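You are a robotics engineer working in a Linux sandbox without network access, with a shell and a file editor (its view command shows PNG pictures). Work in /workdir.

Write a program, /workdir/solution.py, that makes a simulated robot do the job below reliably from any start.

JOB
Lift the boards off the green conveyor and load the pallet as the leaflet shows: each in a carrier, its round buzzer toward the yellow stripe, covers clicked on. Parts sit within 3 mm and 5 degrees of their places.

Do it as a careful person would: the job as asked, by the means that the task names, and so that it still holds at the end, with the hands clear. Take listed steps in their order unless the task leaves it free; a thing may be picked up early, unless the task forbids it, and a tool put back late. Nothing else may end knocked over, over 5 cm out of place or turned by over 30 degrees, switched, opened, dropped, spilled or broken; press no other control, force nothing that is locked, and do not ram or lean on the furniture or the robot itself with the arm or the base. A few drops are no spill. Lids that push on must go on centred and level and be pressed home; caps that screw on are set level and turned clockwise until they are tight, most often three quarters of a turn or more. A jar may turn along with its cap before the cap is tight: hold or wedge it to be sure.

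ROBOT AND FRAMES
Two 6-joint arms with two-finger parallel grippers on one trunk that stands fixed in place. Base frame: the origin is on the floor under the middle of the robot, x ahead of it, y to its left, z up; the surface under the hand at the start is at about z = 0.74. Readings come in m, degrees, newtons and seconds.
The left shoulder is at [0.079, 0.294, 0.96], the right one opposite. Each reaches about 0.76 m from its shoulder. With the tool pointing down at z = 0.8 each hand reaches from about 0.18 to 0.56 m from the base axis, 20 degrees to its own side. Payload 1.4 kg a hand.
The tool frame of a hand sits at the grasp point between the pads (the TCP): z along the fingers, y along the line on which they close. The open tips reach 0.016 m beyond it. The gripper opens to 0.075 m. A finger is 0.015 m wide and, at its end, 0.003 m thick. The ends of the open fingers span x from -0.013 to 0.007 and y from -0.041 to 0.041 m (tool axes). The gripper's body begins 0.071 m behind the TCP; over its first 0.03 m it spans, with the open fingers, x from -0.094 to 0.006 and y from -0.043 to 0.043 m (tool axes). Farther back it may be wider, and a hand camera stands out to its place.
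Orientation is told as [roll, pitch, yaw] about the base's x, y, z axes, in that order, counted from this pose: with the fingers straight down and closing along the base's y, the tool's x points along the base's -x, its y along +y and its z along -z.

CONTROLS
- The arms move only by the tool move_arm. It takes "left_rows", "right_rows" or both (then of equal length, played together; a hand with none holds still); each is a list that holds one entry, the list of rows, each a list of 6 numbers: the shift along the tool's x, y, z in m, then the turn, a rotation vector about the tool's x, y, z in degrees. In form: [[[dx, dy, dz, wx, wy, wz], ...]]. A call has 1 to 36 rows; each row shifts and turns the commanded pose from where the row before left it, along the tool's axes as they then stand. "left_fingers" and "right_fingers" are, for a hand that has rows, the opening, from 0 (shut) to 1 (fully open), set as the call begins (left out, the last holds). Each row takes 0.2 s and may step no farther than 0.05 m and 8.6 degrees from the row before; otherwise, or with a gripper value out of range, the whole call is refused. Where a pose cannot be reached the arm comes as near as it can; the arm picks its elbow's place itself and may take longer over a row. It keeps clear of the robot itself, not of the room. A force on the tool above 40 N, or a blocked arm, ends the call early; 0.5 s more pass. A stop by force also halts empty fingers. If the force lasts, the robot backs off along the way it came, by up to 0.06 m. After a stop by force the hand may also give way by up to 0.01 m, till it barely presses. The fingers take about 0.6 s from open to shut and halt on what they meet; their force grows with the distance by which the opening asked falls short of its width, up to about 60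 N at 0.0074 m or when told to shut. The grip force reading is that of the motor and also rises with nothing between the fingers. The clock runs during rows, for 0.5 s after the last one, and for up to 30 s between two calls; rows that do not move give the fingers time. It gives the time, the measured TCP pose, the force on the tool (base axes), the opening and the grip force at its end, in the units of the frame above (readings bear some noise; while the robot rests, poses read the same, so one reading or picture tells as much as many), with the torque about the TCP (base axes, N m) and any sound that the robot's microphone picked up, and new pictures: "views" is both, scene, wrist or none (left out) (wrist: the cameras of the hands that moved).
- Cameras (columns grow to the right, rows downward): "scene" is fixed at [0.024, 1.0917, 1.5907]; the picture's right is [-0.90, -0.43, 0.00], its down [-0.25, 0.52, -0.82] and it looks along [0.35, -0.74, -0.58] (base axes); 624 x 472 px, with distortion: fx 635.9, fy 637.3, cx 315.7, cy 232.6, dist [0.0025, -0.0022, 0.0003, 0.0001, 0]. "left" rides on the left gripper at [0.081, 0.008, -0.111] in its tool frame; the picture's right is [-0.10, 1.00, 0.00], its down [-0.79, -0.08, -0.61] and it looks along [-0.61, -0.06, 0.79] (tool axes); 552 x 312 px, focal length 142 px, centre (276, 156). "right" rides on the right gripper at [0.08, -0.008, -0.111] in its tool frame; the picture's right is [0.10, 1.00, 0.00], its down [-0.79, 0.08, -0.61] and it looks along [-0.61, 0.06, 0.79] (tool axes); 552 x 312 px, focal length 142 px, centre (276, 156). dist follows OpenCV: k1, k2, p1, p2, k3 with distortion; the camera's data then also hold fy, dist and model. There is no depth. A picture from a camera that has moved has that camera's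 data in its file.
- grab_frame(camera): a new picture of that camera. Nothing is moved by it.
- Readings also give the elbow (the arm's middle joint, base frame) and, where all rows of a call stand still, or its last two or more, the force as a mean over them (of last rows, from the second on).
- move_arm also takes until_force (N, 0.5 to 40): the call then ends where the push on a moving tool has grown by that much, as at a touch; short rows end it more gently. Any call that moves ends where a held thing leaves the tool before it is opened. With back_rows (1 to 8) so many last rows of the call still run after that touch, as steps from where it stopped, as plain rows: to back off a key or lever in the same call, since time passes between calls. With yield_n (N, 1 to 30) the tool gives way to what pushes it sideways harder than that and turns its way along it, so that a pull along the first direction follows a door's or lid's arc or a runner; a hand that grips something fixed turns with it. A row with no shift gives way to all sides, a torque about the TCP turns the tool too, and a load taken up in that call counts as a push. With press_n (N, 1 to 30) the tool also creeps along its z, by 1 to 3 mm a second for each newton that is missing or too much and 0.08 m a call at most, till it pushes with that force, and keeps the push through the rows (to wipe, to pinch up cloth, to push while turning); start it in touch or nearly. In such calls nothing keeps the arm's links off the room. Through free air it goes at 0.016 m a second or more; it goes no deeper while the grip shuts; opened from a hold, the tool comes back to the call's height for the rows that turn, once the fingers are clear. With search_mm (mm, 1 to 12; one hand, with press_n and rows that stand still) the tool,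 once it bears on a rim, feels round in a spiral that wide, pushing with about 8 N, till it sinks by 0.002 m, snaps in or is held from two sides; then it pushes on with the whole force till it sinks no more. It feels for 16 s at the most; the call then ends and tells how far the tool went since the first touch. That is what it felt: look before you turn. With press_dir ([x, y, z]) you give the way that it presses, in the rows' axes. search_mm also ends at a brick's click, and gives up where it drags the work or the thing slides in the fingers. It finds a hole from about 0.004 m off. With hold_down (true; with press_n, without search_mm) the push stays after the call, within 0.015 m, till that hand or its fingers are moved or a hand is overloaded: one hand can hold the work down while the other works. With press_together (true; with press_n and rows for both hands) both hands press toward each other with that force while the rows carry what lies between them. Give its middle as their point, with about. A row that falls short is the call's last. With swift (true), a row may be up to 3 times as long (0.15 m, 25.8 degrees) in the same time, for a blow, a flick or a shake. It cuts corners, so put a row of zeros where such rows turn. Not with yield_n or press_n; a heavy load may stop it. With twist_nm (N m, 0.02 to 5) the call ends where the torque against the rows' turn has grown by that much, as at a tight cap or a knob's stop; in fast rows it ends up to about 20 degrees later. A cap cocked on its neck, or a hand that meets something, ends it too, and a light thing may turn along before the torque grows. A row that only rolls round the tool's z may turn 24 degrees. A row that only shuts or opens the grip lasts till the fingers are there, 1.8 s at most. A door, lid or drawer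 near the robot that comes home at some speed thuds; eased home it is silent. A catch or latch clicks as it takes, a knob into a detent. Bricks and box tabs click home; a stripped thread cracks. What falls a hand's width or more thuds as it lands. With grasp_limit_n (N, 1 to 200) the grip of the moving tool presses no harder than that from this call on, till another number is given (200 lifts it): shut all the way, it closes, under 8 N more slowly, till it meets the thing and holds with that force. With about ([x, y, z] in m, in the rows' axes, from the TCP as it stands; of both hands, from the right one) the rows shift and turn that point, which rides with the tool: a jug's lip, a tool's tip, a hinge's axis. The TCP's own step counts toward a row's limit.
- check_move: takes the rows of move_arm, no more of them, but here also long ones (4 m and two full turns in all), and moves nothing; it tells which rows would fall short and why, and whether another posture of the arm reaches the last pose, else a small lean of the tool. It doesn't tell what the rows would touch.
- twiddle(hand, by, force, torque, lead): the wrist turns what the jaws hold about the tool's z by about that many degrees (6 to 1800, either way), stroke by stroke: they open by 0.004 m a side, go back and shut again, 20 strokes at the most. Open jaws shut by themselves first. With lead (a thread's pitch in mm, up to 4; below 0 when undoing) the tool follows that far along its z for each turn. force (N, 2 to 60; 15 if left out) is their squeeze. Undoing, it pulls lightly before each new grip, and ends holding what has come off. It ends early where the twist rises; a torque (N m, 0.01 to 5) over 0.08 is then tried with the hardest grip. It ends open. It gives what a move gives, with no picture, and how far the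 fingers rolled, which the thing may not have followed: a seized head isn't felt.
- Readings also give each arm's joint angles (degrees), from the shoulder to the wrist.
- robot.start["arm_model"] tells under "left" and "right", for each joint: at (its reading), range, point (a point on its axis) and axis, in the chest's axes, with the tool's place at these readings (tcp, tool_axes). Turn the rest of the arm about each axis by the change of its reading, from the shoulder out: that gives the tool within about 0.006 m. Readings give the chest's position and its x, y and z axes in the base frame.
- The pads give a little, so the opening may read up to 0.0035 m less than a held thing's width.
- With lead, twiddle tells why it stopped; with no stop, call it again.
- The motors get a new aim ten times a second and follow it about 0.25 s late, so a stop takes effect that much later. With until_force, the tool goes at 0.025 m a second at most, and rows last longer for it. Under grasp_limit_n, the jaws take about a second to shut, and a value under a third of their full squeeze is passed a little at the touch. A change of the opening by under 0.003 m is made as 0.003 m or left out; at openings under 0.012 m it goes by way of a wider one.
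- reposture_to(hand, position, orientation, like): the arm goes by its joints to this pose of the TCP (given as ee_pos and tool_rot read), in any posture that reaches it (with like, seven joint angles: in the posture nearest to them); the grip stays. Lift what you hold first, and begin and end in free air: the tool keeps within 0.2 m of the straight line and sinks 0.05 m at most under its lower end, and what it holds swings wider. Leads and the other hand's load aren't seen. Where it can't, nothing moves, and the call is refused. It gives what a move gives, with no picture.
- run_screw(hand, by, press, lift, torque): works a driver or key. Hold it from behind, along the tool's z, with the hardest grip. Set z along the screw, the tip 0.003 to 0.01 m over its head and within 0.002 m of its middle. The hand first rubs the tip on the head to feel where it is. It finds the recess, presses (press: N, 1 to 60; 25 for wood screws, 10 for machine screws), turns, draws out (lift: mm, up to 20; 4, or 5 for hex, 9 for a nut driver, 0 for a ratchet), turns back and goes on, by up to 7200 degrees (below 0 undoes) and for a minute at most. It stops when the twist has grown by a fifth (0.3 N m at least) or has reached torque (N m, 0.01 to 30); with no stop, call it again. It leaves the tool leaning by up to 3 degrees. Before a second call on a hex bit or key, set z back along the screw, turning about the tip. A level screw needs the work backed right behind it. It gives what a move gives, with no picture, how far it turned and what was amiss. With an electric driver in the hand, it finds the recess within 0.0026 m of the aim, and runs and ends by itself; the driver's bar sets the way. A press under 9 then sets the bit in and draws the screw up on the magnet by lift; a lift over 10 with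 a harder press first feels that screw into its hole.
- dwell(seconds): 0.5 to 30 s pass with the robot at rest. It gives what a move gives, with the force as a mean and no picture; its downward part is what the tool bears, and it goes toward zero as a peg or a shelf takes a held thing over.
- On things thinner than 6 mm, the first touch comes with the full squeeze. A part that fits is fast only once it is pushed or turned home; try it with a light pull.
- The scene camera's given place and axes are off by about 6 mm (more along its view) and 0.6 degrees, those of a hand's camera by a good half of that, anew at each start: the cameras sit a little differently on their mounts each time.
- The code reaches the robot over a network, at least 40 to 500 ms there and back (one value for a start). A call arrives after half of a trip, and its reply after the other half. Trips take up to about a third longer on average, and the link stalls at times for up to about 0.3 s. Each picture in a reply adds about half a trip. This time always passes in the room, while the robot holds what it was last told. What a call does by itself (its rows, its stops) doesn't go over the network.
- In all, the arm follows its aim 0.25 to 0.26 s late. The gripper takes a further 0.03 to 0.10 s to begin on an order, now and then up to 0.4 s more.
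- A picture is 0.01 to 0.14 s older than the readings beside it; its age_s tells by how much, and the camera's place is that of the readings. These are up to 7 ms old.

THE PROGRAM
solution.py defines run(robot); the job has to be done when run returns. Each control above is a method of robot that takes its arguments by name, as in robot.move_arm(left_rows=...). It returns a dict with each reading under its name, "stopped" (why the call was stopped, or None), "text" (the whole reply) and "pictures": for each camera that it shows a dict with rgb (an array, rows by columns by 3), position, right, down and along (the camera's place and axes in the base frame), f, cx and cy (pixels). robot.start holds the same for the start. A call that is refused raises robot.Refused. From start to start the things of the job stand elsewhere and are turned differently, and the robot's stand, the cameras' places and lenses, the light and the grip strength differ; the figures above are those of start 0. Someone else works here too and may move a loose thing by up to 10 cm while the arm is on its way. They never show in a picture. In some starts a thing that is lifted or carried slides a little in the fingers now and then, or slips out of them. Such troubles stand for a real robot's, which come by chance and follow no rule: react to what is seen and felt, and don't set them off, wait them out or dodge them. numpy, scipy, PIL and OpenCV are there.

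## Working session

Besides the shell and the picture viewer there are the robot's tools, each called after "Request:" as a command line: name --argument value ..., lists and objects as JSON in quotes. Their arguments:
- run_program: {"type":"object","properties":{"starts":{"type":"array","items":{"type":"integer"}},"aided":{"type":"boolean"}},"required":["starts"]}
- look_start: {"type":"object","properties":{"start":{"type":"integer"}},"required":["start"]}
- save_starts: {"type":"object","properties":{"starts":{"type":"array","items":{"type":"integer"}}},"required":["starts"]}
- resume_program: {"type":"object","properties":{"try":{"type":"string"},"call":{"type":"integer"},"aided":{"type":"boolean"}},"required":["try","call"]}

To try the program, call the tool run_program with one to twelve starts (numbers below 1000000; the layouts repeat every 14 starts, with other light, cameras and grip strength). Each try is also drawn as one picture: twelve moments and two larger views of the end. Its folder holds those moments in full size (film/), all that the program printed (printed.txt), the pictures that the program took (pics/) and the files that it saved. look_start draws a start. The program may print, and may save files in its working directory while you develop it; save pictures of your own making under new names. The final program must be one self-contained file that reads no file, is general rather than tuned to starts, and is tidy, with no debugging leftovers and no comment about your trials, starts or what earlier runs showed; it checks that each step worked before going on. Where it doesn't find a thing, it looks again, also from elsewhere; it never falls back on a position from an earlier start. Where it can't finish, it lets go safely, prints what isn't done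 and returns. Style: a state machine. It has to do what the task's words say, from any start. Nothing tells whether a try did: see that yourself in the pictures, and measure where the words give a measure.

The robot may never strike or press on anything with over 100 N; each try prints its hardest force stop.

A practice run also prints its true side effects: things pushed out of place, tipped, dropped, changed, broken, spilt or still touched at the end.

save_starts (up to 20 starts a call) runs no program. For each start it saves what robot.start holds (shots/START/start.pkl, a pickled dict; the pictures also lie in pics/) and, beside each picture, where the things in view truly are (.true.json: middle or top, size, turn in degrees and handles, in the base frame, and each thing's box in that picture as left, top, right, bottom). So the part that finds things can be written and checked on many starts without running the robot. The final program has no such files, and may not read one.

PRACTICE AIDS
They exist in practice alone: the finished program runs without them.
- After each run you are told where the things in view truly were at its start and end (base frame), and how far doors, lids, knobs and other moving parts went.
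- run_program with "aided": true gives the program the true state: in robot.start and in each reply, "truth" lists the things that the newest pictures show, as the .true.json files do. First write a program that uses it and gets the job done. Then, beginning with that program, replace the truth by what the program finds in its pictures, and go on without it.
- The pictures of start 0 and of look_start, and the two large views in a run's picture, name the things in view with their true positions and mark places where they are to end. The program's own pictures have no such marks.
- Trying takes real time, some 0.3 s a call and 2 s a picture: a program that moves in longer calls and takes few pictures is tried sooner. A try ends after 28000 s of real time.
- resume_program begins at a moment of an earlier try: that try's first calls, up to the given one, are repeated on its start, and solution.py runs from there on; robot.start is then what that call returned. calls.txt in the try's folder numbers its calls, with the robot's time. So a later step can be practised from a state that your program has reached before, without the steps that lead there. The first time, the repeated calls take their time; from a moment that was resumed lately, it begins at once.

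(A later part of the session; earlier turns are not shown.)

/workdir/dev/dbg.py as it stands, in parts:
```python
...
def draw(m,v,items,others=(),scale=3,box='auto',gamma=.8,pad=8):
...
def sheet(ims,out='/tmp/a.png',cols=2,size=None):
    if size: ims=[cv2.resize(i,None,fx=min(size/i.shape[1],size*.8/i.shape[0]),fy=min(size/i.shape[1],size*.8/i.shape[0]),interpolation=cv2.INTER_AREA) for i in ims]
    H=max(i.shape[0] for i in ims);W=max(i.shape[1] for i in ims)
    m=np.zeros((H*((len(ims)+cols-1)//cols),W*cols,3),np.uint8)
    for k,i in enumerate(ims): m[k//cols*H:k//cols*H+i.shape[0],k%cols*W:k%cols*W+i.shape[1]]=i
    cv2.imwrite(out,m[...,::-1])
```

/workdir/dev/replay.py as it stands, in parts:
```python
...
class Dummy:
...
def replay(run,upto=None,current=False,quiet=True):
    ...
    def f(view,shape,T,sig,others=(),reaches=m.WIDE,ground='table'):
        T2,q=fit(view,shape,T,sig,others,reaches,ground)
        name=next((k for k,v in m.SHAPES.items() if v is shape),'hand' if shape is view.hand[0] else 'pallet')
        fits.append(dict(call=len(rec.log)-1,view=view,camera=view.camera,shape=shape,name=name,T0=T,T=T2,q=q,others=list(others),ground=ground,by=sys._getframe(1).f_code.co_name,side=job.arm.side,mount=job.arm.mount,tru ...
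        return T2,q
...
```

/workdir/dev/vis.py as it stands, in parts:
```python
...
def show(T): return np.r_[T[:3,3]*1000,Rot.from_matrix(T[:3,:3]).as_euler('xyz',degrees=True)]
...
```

Request:
run_program --starts '[0,3,4,12]' --aided true

```text
start 0: the program ran to its end; ended at 514 s after 270 calls; force stops 0; side effects: none; picture: runs/016_start0/film.png
truly, at the start (base frame, m): board pallet middle [0.449, -0.02, 0.751], turned -91.0 degrees; aluminium board carrier middle [0.562, -0.252, 0.753], turned -84.0 degrees; aluminium board carrier middle [0.431, -0.288, 0.753], turned -82.0 degrees; aluminium board carrier middle [0.392, -0.46, 0.753], turned -100.0 degrees; green controller board middle [0.512, 0.374, 0.805], turned -87.0 degrees; blue controller board middle [0.519, 0.475, 0.805], turned -100.0 degrees; green controller board middle [0.513, 0.293, 0.805], turned -88.0 degrees; transit cover middle [0.594, 0.119, 0.758], turned -98.0 degrees; transit cover middle [0.599, 0.001, 0.758], turned -98.0 degrees; transit cover middle [0.595, -0.144, 0.758], turned -90.0 degrees
truly, at the end (base frame, m): board pallet middle [0.449, -0.02, 0.751], turned -91.0 degrees; aluminium board carrier middle [0.454, -0.021, 0.766], turned -91.0 degrees; aluminium board carrier middle [0.456, 0.084, 0.766], turned -92.0 degrees; aluminium board carrier middle [0.45, -0.125, 0.766], turned -91.0 degrees; green controller board middle [0.449, -0.126, 0.781], turned -91.0 degrees; blue controller board middle [0.453, -0.021, 0.781], turned -91.0 degrees; green controller board middle [0.456, 0.084, 0.781], turned -92.0 degrees; transit cover middle [0.456, 0.084, 0.79], turned -92.0 degrees; transit cover middle [0.454, -0.021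, 0.79], turned -91.0 degrees; transit cover middle [0.45, -0.125, 0.79], turned -91.0 degrees

start 3: the program ran to its end; ended at 459 s after 267 calls; force stops 0; side effects: wj carrier2 is still touched; picture: runs/016_start3/film.png
truly, at the start (base frame, m): board pallet middle [0.408, 0.0, 0.751], turned -85.0 degrees; aluminium board carrier middle [0.461, -0.255, 0.753], turned -88.0 degrees; aluminium board carrier middle [0.529, -0.347, 0.753], turned -82.0 degrees; aluminium board carrier middle [0.387, -0.392, 0.753], turned -57.0 degrees; green controller board middle [0.523, 0.368, 0.805], turned -85.0 degrees; blue controller board middle [0.522, 0.512, 0.805], turned -97.0 degrees; green controller board middle [0.534, 0.274, 0.805], turned -93.0 degrees; transit cover middle [0.596, 0.157, 0.758], turned -96.0 degrees; transit cover middle [0.612, 0.016, 0.758], turned -66.0 degrees; transit cover middle [0.584, -0.118, 0.758], turned -105.0 degrees
truly, at the end (base frame, m): board pallet middle [0.417, 0.027, 0.751], turned -88.0 degrees; aluminium board carrier middle [0.419, 0.131, 0.766], turned -88.0 degrees; aluminium board carrier middle [0.529, -0.347, 0.753], turned -82.0 degrees; aluminium board carrier middle [0.31, -0.329, 0.916], turned -91.0 degrees; green controller board middle [0.523, 0.368, 0.805], turned -85.0 degrees; blue controller board middle [0.522, 0.512, 0.805], turned -97.0 degrees; green controller board middle [0.534, 0.274, 0.805], turned -93.0 degrees; transit cover middle [0.596, 0.157, 0.758], turned -96.0 degrees; transit cover middle [0.612, 0.016, 0.758], turned -66.0 degrees; transit cover middle [0.584, -0.118, 0.758], turned -105.0 degrees
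Not done: the carrier in the left slot.
Not done: the carrier in the middle slot.
Not done: the carrier in the right slot.
Not done: the green board in the right slot.
Not done: the blue board in the middle slot.
Not done: the green board in the left slot.
Not done: the cover in the middle slot.
Not done: the cover in the left slot.
Not done: the cover in the right slot.

start 4: the program ran to its end; ended at 488 s after 315 calls; force stops 0; side effects: none; picture: runs/016_start4/film.png
truly, at the start (base frame, m): board pallet middle [0.413, -0.017, 0.751], turned -93.0 degrees; aluminium board carrier middle [0.535, -0.24, 0.753], turned -94.0 degrees; aluminium board carrier middle [0.541, -0.344, 0.753], turned -91.0 degrees; aluminium board carrier middle [0.433, -0.464, 0.753], turned -94.0 degrees; green controller board middle [0.521, 0.369, 0.805], turned -80.0 degrees; blue controller board middle [0.517, 0.493, 0.805], turned -105.0 degrees; green controller board middle [0.511, 0.28, 0.805], turned -91.0 degrees; transit cover middle [0.59, 0.092, 0.758], turned -80.0 degrees; transit cover middle [0.6, -0.013, 0.758], turned -92.0 degrees; transit cover middle [0.568, -0.113, 0.758], turned -83.0 degrees
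truly, at the end (base frame, m): board pallet middle [0.413, -0.017, 0.751], turned -93.0 degrees; aluminium board carrier middle [0.424, 0.086, 0.766], turned -93.0 degrees; aluminium board carrier middle [0.418, -0.017, 0.766], turned -93.0 degrees; aluminium board carrier middle [0.411, -0.122, 0.766], turned -93.0 degrees; green controller board middle [0.412, -0.123, 0.781], turned -93.0 degrees; blue controller board middle [0.418, -0.016, 0.783], turned -95.0 degrees; green controller board middle [0.423, 0.085, 0.781], turned -94.0 degrees; transit cover middle [0.424, 0.086, 0.79], turned -93.0 degrees; transit cover middle [0.418, -0.017, 0.791], turned -93.0 degrees; transit cover middle [0.411, -0.122, 0.79], turned -93.0 degrees

start 12: the program ran to its end; ended at 418 s after 251 calls; force stops 0; side effects: wj cover1 is still touched; picture: runs/016_start12/film.png
truly, at the start (base frame, m): board pallet middle [0.431, -0.02, 0.751], turned -99.0 degrees; aluminium board carrier middle [0.603, -0.227, 0.753], turned -89.0 degrees; aluminium board carrier middle [0.421, -0.3, 0.753], turned -69.0 degrees; aluminium board carrier middle [0.593, -0.372, 0.753], turned -100.0 degrees; green controller board middle [0.53, 0.369, 0.805], turned -82.0 degrees; blue controller board middle [0.52, 0.465, 0.805], turned -97.0 degrees; green controller board middle [0.508, 0.28, 0.805], turned -91.0 degrees; transit cover middle [0.598, 0.113, 0.758], turned -96.0 degrees; transit cover middle [0.61, -0.017, 0.758], turned -89.0 degrees; transit cover middle [0.597, -0.12, 0.758], turned -89.0 degrees
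truly, at the end (base frame, m): board pallet middle [0.431, -0.02, 0.751], turned -99.0 degrees; aluminium board carrier middle [0.434, -0.021, 0.766], turned -99.0 degrees; aluminium board carrier middle [0.451, 0.082, 0.766], turned -99.0 degrees; aluminium board carrier middle [0.419, -0.123, 0.766], turned -98.0 degrees; green controller board middle [0.419, -0.123, 0.781], turned -98.0 degrees; blue controller board middle [0.434, -0.02, 0.781], turned -99.0 degrees; green controller board middle [0.451, 0.083, 0.783], turned -99.0 degrees; transit cover middle [0.598, 0.113, 0.758], turned -96.0 degrees; transit cover middle [0.283, -0.325, 0.929], turned -90.0 degrees; transit cover middle [0.597, -0.12, 0.758], turned -89.0 degrees
Not done: the cover in the middle slot.
Not done: the cover in the left slot.
Not done: the cover in the right slot.
```

```bash
cd /workdir; for d in $(ls -d runs/* | tail -4); do echo $d; grep -E "CHECK .*\[|reply|pressed|FIND" $d/dev.txt | sed 's/  */ /g; s/ in the//; s/ slot//; s/(\[.*//' | cut -c1-210; done
```

```text
runs/016_start0
[19] FIND carrier left
[42] CHECK carrier left [ 0.81 0.41 0.08 -0.79 -0.92 -0.15] 0.77 0.71 
[42] FIND carrier middle
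[71] CHECK carrier middle [ 0.5 0.24 0.68 -0.69 -0.91 0.1 ] 0.75 0.77 
[71] FIND carrier right
[94] CHECK carrier right [-0.25 -0.02 2.01 -0.64 -1.44 0.27] 0.79 0.71 
[94] FIND green board right
[120] CHECK green board right [ 1.04 -0.94 1.08 -0.46 -1.09 0.07] 0.64 0.71 
[120] FIND blue board middle
[147] CHECK blue board middle [-0.76 -0.28 0.39 -0.41 -0.28 0.31] 0.72 0.74 
[147] FIND green board left
[174] CHECK green board left [-1.21 -0.05 -0.59 -0.84 0.2 -0.05] 0.72 0.74 
[174] FIND cover middle
[200] pressed 24 [-0.7 0.3 23.2] [-0.52 7.99 5.21 12.29 -5.36 -0.14]
[201] reply STOP heard: snap ; stopped in row 12 (right hand): the arm was blocked; the commanded pose is now the measured one
[201] pressed 32 [-1.6 -1.8 6.3] heard: snap [0. 0. 0. 0. 0. 0.]
[206] CHECK cover middle [ 0.19 -1.03 -1.25 0.09 -0.97 0.24] 0.74 0.71 
[206] FIND cover left
[234] pressed 24 [-1.8 -0.2 23.7] [ 0.03 6.89 5.96 8.86 -2.76 0.15]
[235] reply STOP heard: snap ; stopped in row 10 (left hand): the arm was blocked; the commanded pose is now the measured one
[235] pressed 32 [-1.7 -0.5 4.3] heard: snap [0. 0. 0. 0. 0. 0.]
[240] CHECK cover left [ 0.12 0.03 -2.44 -0.38 -0.52 -0.12] 0.78 0.79 
[240] FIND cover right
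[264] reply heard: snap
[264] pressed 24 [-1. 1.3 27.1] heard: snap [-0.47 5.3 5.18 5.51 -0.33 0.16]
[269] CHECK cover right [ 0.19 -0.84 -1.7 -1.61 -0.25 -0.02] 0.79 0.77 
runs/016_start12
[19] FIND carrier left
[42] CHECK carrier left [ 0.28 -0.7 0.19 -0.94 -0.77 -0.32] 0.73 0.75 
[42] FIND carrier middle
[66] CHECK carrier middle [-0.01 -0.04 0.42 -0.58 -0.86 0.45] 0.78 0.77 
[66] FIND carrier right
[89] CHECK carrier right [ 0.3 -0.28 1.47 -0.73 -1.19 0.65] 0.75 0.79 
[89] FIND green board right
[137] CHECK green board right [ 0.99 -0.11 0.27 -0.07 -0.94 0.37] 0.7 0.75 
[137] FIND blue board middle
[162] CHECK blue board middle [ 1.22 -1.02 -0.03 -0.09 -0.42 -0.9 ] 0.72 0.78 
[162] FIND green board left
[189] CHECK green board left [ 0.32 1.32 -0.42 0.81 -0.1 0.19] 0.76 0.76 
[189] FIND cover middle
runs/016_start3
[19] FIND carrier left
[34] reply STOP stopped in row 6 (right hand): the held thing left the tool; the commanded pose is now the measured one
[34] FIND carrier left
runs/016_start4
[19] FIND carrier left
[48] CHECK carrier left [ 0.81 -0.49 1.12 -1.82 -0.72 0.19] 0.75 0.81 
[48] FIND carrier middle
[54] FIND carrier middle
[79] CHECK carrier middle [-0.22 -0.03 1.35 0.05 -1.19 0.41] 0.74 0.78 
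[79] FIND carrier right
[104] CHECK carrier right [ 0.36 0.36 3.03 -0.46 -1.72 0.02] 0.75 0.75 
[104] FIND green board right
[140] CHECK green board right [ 1.82 -1.36 1.55 -0.56 -1.23 0.21] 0.65 0.75 
[140] FIND blue board middle
[167] CHECK blue board middle [ 0.47 1.8 1.17 1.29 -0.67 -0.71] 0.72 0.75 
[167] FIND green board left
[198] CHECK green board left [-3.21 1.1 -1.51 -0.51 1.42 0. ] 0.73 0.7 
[198] FIND cover middle
[234] reply heard: snap
[234] pressed 24 [-0.3 2.5 24.6] heard: snap [-0.05 8.09 4.67 10.33 -5.28 0. ]
[238] reply heard: pop
[239] CHECK cover middle [ 0.41 0.84 1.11 -1.14 -1.47 -0.68] 0.68 0.71 
[239] FIND cover left
[279] pressed 24 [-2.5 0.2 24.8] [-0.22 7.44 4.86 9.52 -2.16 -0.02]
[280] reply heard: snap
[280] pressed 32 [-0.3 0.1 33.9] heard: snap [-0.14 10.28 6.79 12.92 -3.62 -0.22]
[285] CHECK cover left [ 0.24 -0.09 -2.27 -1.09 -1.35 -0.43] 0.8 0.79 
[285] FIND cover right
[309] reply heard: snap
[309] pressed 24 [-2.4 1.2 24.1] heard: snap [-0.38 6.92 3.73 3.78 -0.41 0.11]
[314] CHECK cover right [-0.42 -1.02 -0.12 -1.65 -0.89 0.12] 0.75 0.81 
```

```bash
cd /workdir; cat > dev/show.sh <<'E'
#!/bin/bash
# show.sh run from to [pattern]
sed 's/  */ /g; s/ in the//; s/ slot//; s/\[ /[/g' /workdir/runs/$1/dev.txt | awk -F'[][]' "\$2>=$2 && \$2<=$3" | grep -E "${4:-.}" | cut -c1-${5:-170}
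E
chmod +x dev/show.sh; dev/show.sh 016_start4 150 167 'miss|held|to |CHECK'; echo;  dev/show.sh 016_start12 172 189 'miss|held|to |CHECK'; echo; dev/show.sh 016_start12 196 225 'miss|to '; cd dev;  python - <<'E'
from replay import *
ims=[]
for run,calls in(('016_start4',(164,167)),('016_start12',(186,189))):
    m,job,fits=replay(run,calls[-1])
    ims+=[draw(m,f['view'],[(f['shape'],f['T'])],f['others'],6,pad=14) for f in fits if 'board' in f['name'] and f['call'] in calls]
sheet(ims,size=800)
E
```

```text
[153] held 0.64 0.69 [0.79 0.37 2.57 0.74 -0.03 0.4 ]
[156] held 0.67 0.68 [0.5 0.26 2.71 0.82 0.19 0.28]
[156] miss [1.9 -1.56 76.41 0.18 0.31 0.49] [-3.4 3.5 -0.5]
[157] to 16.6 [-2.8 1.67 -1.79 0.28 0.16 0.1 ] [0.08 1.61 0.13 -0.67 0.09 -0.58]
[158] held 0.63 0.68 [0.68 0.22 2.55 0.78 0.26 0.25]
[158] miss [-1.03 1.52 14.53 0.29 0.37 0.14] [0.5 0.9 0.9]
[159] to 8.6 [-1.67 2.09 -2.21 0.36 0.36 0.18] [0.2 1.35 0.54 -0.95 0.05 -0.62]
[160] held 0.62 0.69 [0.59 0.2 2.65 0.73 0.22 0.24]
[160] miss [-1.77 2.02 6.2 0.28 0.45 0.12] [-0.7 1.2 1.2]
[161] to 5.6 [0.34 0.42 -2. 0.08 -0.05 -0.16] [0.27 1.23 0.16 -0.55 0.34 -0.36]
[162] held 0.63 0.71 [0.52 0.2 2.74 0.74 0.23 0.23]
[162] miss [-0.06 0.68 3.49 0.1 -0. -0.24] [1.6 -1.4 0.4]
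[163] to -0.5 [0.13 0.81 2.86 0.28 -0.22 -0.14] [0.2 1.64 0.74 -1.1 -0.14 0.61]
[164] held 0.63 0.71 [0.62 0.15 2.69 0.72 -0.14 0.17]
[164] miss [0.15 0.56 2.67 0.32 -0.56 -0.38] [1.5 -1.7 6.1]
[166] CHECK blue board middle
[167] CHECK blue board middle [0.47 1.8 1.17 1.29 -0.67 -0.71] 0.72 0.75 ([0.416, -0.015, 0.783], -3.0, 3, [0.775, 0.791]) ([0.413, -0.017, 0.751], -3.0, 0, [0.74, 0.762]

[173] held 0.67 0.54 [-2.01 0.3 -0.47 0.01 0.18 0.18]
[176] held 0.63 0.69 [-2.14 0.29 -0.57 0.16 0.51 0.11]
[176] miss [2.14 -2.39 73.26 -0.23 0.82 -0.31] [-4.1 1.8 -0.3]
[177] to 16.6 [1.62 -1.17 1.39 -0.01 -0.27 -0.15] [-0.12 1.01 0.98 -0.83 0.5 0.23]
[178] held 0.61 0.68 [-2.16 0.27 -0.45 0.09 0.51 0.1 ]
[178] miss [1.67 -1.21 18.27 -0.07 -0.18 -0.26] [-0.4 -0.5 0.4]
[179] to 8.6 [0.88 0.18 1.87 -0.08 -0.25 -0.05] [-0.22 1.3 0.75 -0.75 0.54 0.31]
[180] held 0.63 0.67 [-2.1 0.28 -0.55 0.07 0.54 0.13]
[180] miss [0.88 -0.99 10.14 -0.03 -0.12 -0.21] [-0.2 0.3 0.4]
[181] to 8.6 [-0.53 0.14 -0.31 0.1 0.14 -0.04] [-0.38 0.87 0.82 -0.91 0.47 0.28]
[182] held 0.64 0.67 [-1.99 0.34 -0.73 0.11 0.4 0.14]
[182] miss [-0.39 -0.43 7.93 0.08 -0.16 -0.16] [-0.6 -0.8 0.7]
[183] to 3.9 [0.24 0.59 -1.14 -0.03 -0.16 0.14] [-0.3 1.27 0.35 -0.34 -0.14 0.21]
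[184] held 0.62 0.68 [-2.12 0.28 -0.5 0.1 0.46 0.1 ]
[184] miss [0.47 1. 3.2 0.04 -0.19 0.1 ] [1. -0.1 0.8]
[185] to -0.8 [0.06 -0.02 2.48 0.06 -0.1 0.12] [-0.11 1.47 0.51 -1.14 -0.76 0.13]
[186] held 0.58 0.69 [-2.09 0.24 -0.49 -0.02 0.34 0.05]
[186] miss [0.4 1.14 1.74 -0.07 -0.21 0.08] [-0.1 0.4 2.9]
[188] CHECK green board left
[189] CHECK green board left [0.32 1.32 -0.42 0.81 -0.1 0.19] 0.76 0.76 ([0.451, 0.083, 0.783], -9.0, 3, [0.775, 0.791]) ([0.431, -0.02, 0.751], -9.0, 0, [0.74, 0.762])

[202] miss [-4.78 -6.07 47.87 -0.34 0.12 0.92] [2.8 1.4 -0.8]
[203] to 17.7 [-0.52 -0.69 0.33 -0.22 0.06 0.13] [0.28 1.13 0.48 -0.73 0.91 0.64]
[204] miss [0.43 -0.44 19.79 -0.4 -0.9 -0.2 ] [-0.5 -0.2 1.3]
[205] to 9.7 [1.05 -0.88 -0.41 -0.38 -0.16 -0.29] [-0.2 0.8 0.85 -1. -0.64 -0.17]
[206] miss [0.04 0.56 9.53 -0.94 -1.12 -0.62] [-0.7 0.5 0.6]
[207] to 8.0 [0.24 0.87 0.42 -0.06 -0.18 -0.02] [-0.33 -1.66 0.89 -0.92 -0.66 -0.65]
[208] miss [-0.69 1.42 7. 0.07 1.27 0.22] [1.7 2.3 -0.1]
[209] to 6.7 [-0.86 -0.56 -1.14 -0.12 0.32 0.1 ] [0.32 -1.72 0.83 -1.06 1.05 -0.39]
[210] miss [1.27 -1.96 5.63 -0.14 0.14 -0.25] [2.4 1.4 -1. ]
[211] to 1.6 [0.75 -1.07 2.97 -0.23 -0.15 0.24] [0.38 1.31 0.85 -1.28 0.86 0.14]
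[212] miss [1.37 -0.69 6.21 -0.68 -0.99 -0.22] [0.1 0.7 5.3]
[213] to 11.7 [0.18 -0.36 -1.14 -0.09 -0.08 -0.04] [-0.27 -1.8 -0.93 0.64 -0.66 0.08]
[214] miss [-1.84 1.09 10.14 -0.42 -0.97 -0.12] [0. -0.4 -1.5]
[215] to 8.6 [0.25 1.13 1.8 0.18 -0.11 -0.06] [-0.33 1.02 -0.69 0.37 -0.63 -0.76]
[216] miss [0.92 1.63 11.64 0.04 -0.87 -0.27] [-1.7 -1.5 0.2]
[217] to 10.1 [0.36 0.35 0.21 0.18 -0.21 -0.22] [-0.34 1.02 -0.92 0.69 -0.77 -0.93]
[218] miss [0.41 0.46 10.51 0.12 0.03 -0.3 ] [-2.7 -2.2 0.3]
[219] to 6.5 [1.34 0.56 2.45 -0. -0.24 0.38] [-0.23 1.21 0.94 -0.91 -0.68 -0.3 ]
[220] miss [2.03 0.63 9.45 -0.18 -0.77 0.2 ] [-1. 0.2 2.2]
[221] to 8.0 [1.6 0.52 1.18 -0.07 -0.71 0.07] [-0.46 1.22 0.46 1.13 -1.26 0.8 ]
[222] miss [2.46 0.57 9.76 -0.38 -1.32 -0.04] [-1.1 -0.2 3.4]
[223] to 8.3 [2.49 0.63 2.36 0.16 -0.41 -0.11] [-0.3 1.29 -0.6 0.95 -1.21 0.8 ]
[224] miss [2.51 0.71 10.45 0.11 -0.04 -0.09] [-2. -1.1 2.3]
[225] to 6.5 [2.99 2.46 3.21 0.37 -0.86 -0.25] [0.08 1.37 1.13 -0.42 -0.98 0.6 ]
```

View /tmp/a.png

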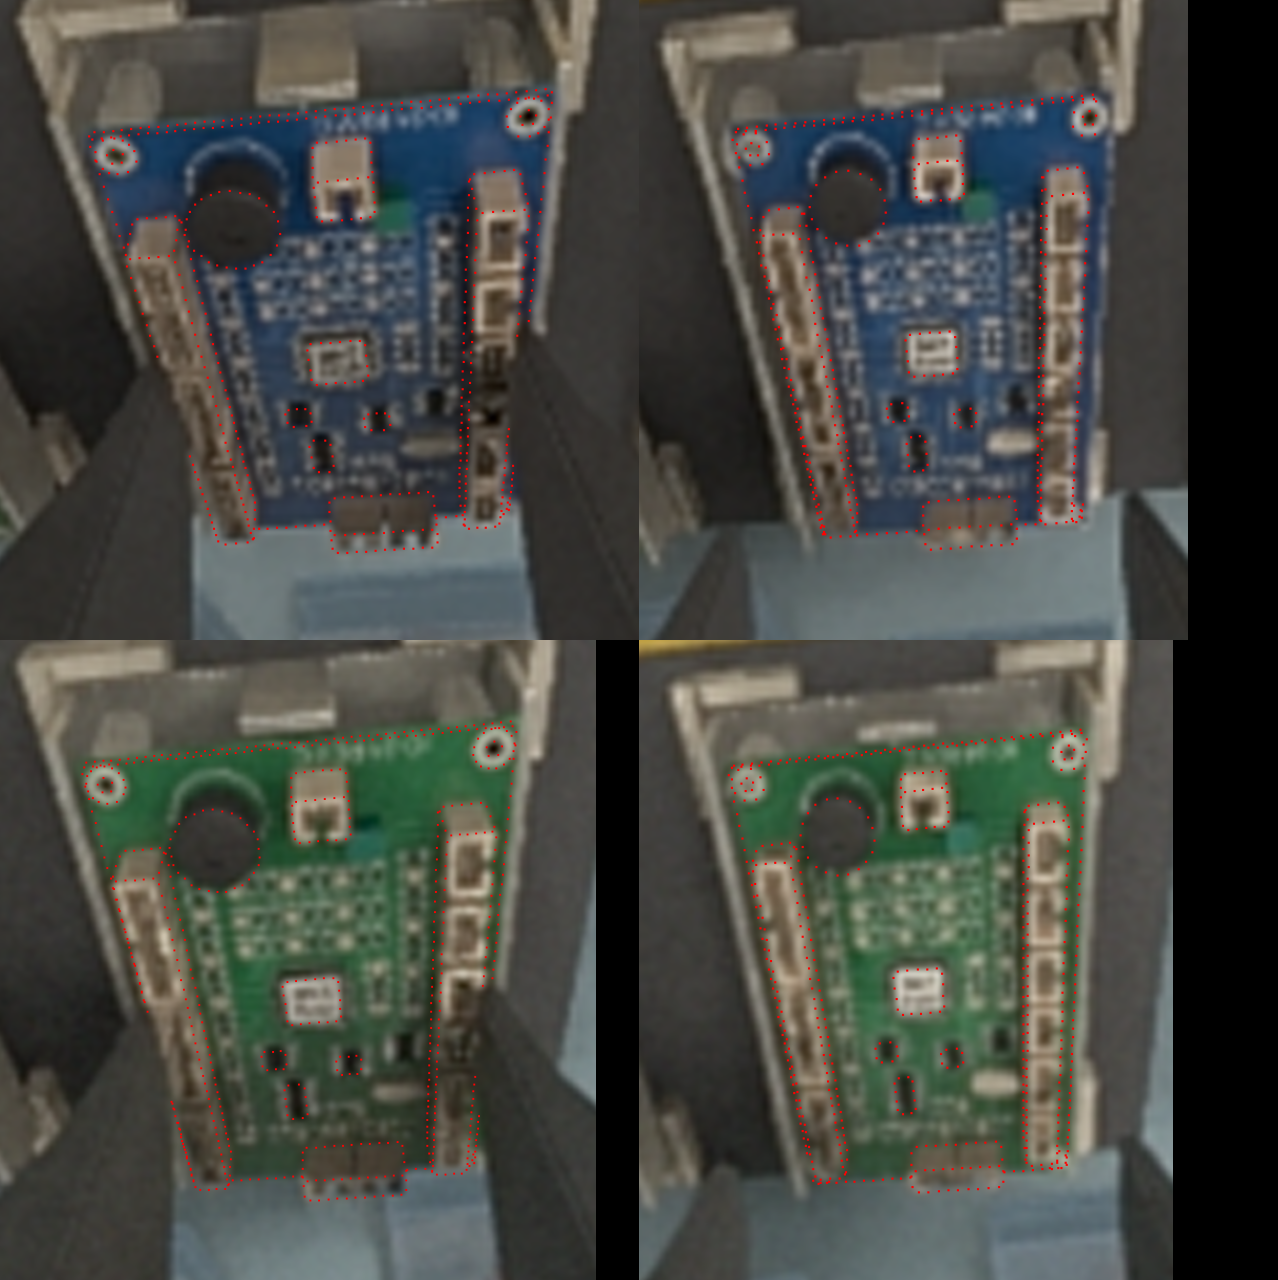

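```bash
cd /workdir/dev;  python - <<'E'
from replay import *
m,job,fits=replay('016_start12',226)
pickle.dump([(f['call'],f['name'],f['by']) for f in fits],open('/tmp/x.pkl','wb'))
ims=[]
for c in (39,210):
    fs=[f for f in fits if f['call']==c]; f=fs[0]
    print(c,[(g['name'],round(g['q'],2)) for g in fs])
    ims.append(draw(m,f['view'],[(g['shape'],g['T']) for g in fs],[f['view'].hand],3,box=(0,0,552,230)))
sheet(ims,cols=1)
E
```

```text
39 [('pallet', 0.83), ('carrier', 0.56)]
210 [('pallet', 0.51), ('pallet', 0.49), ('cover', 0.64)]
```

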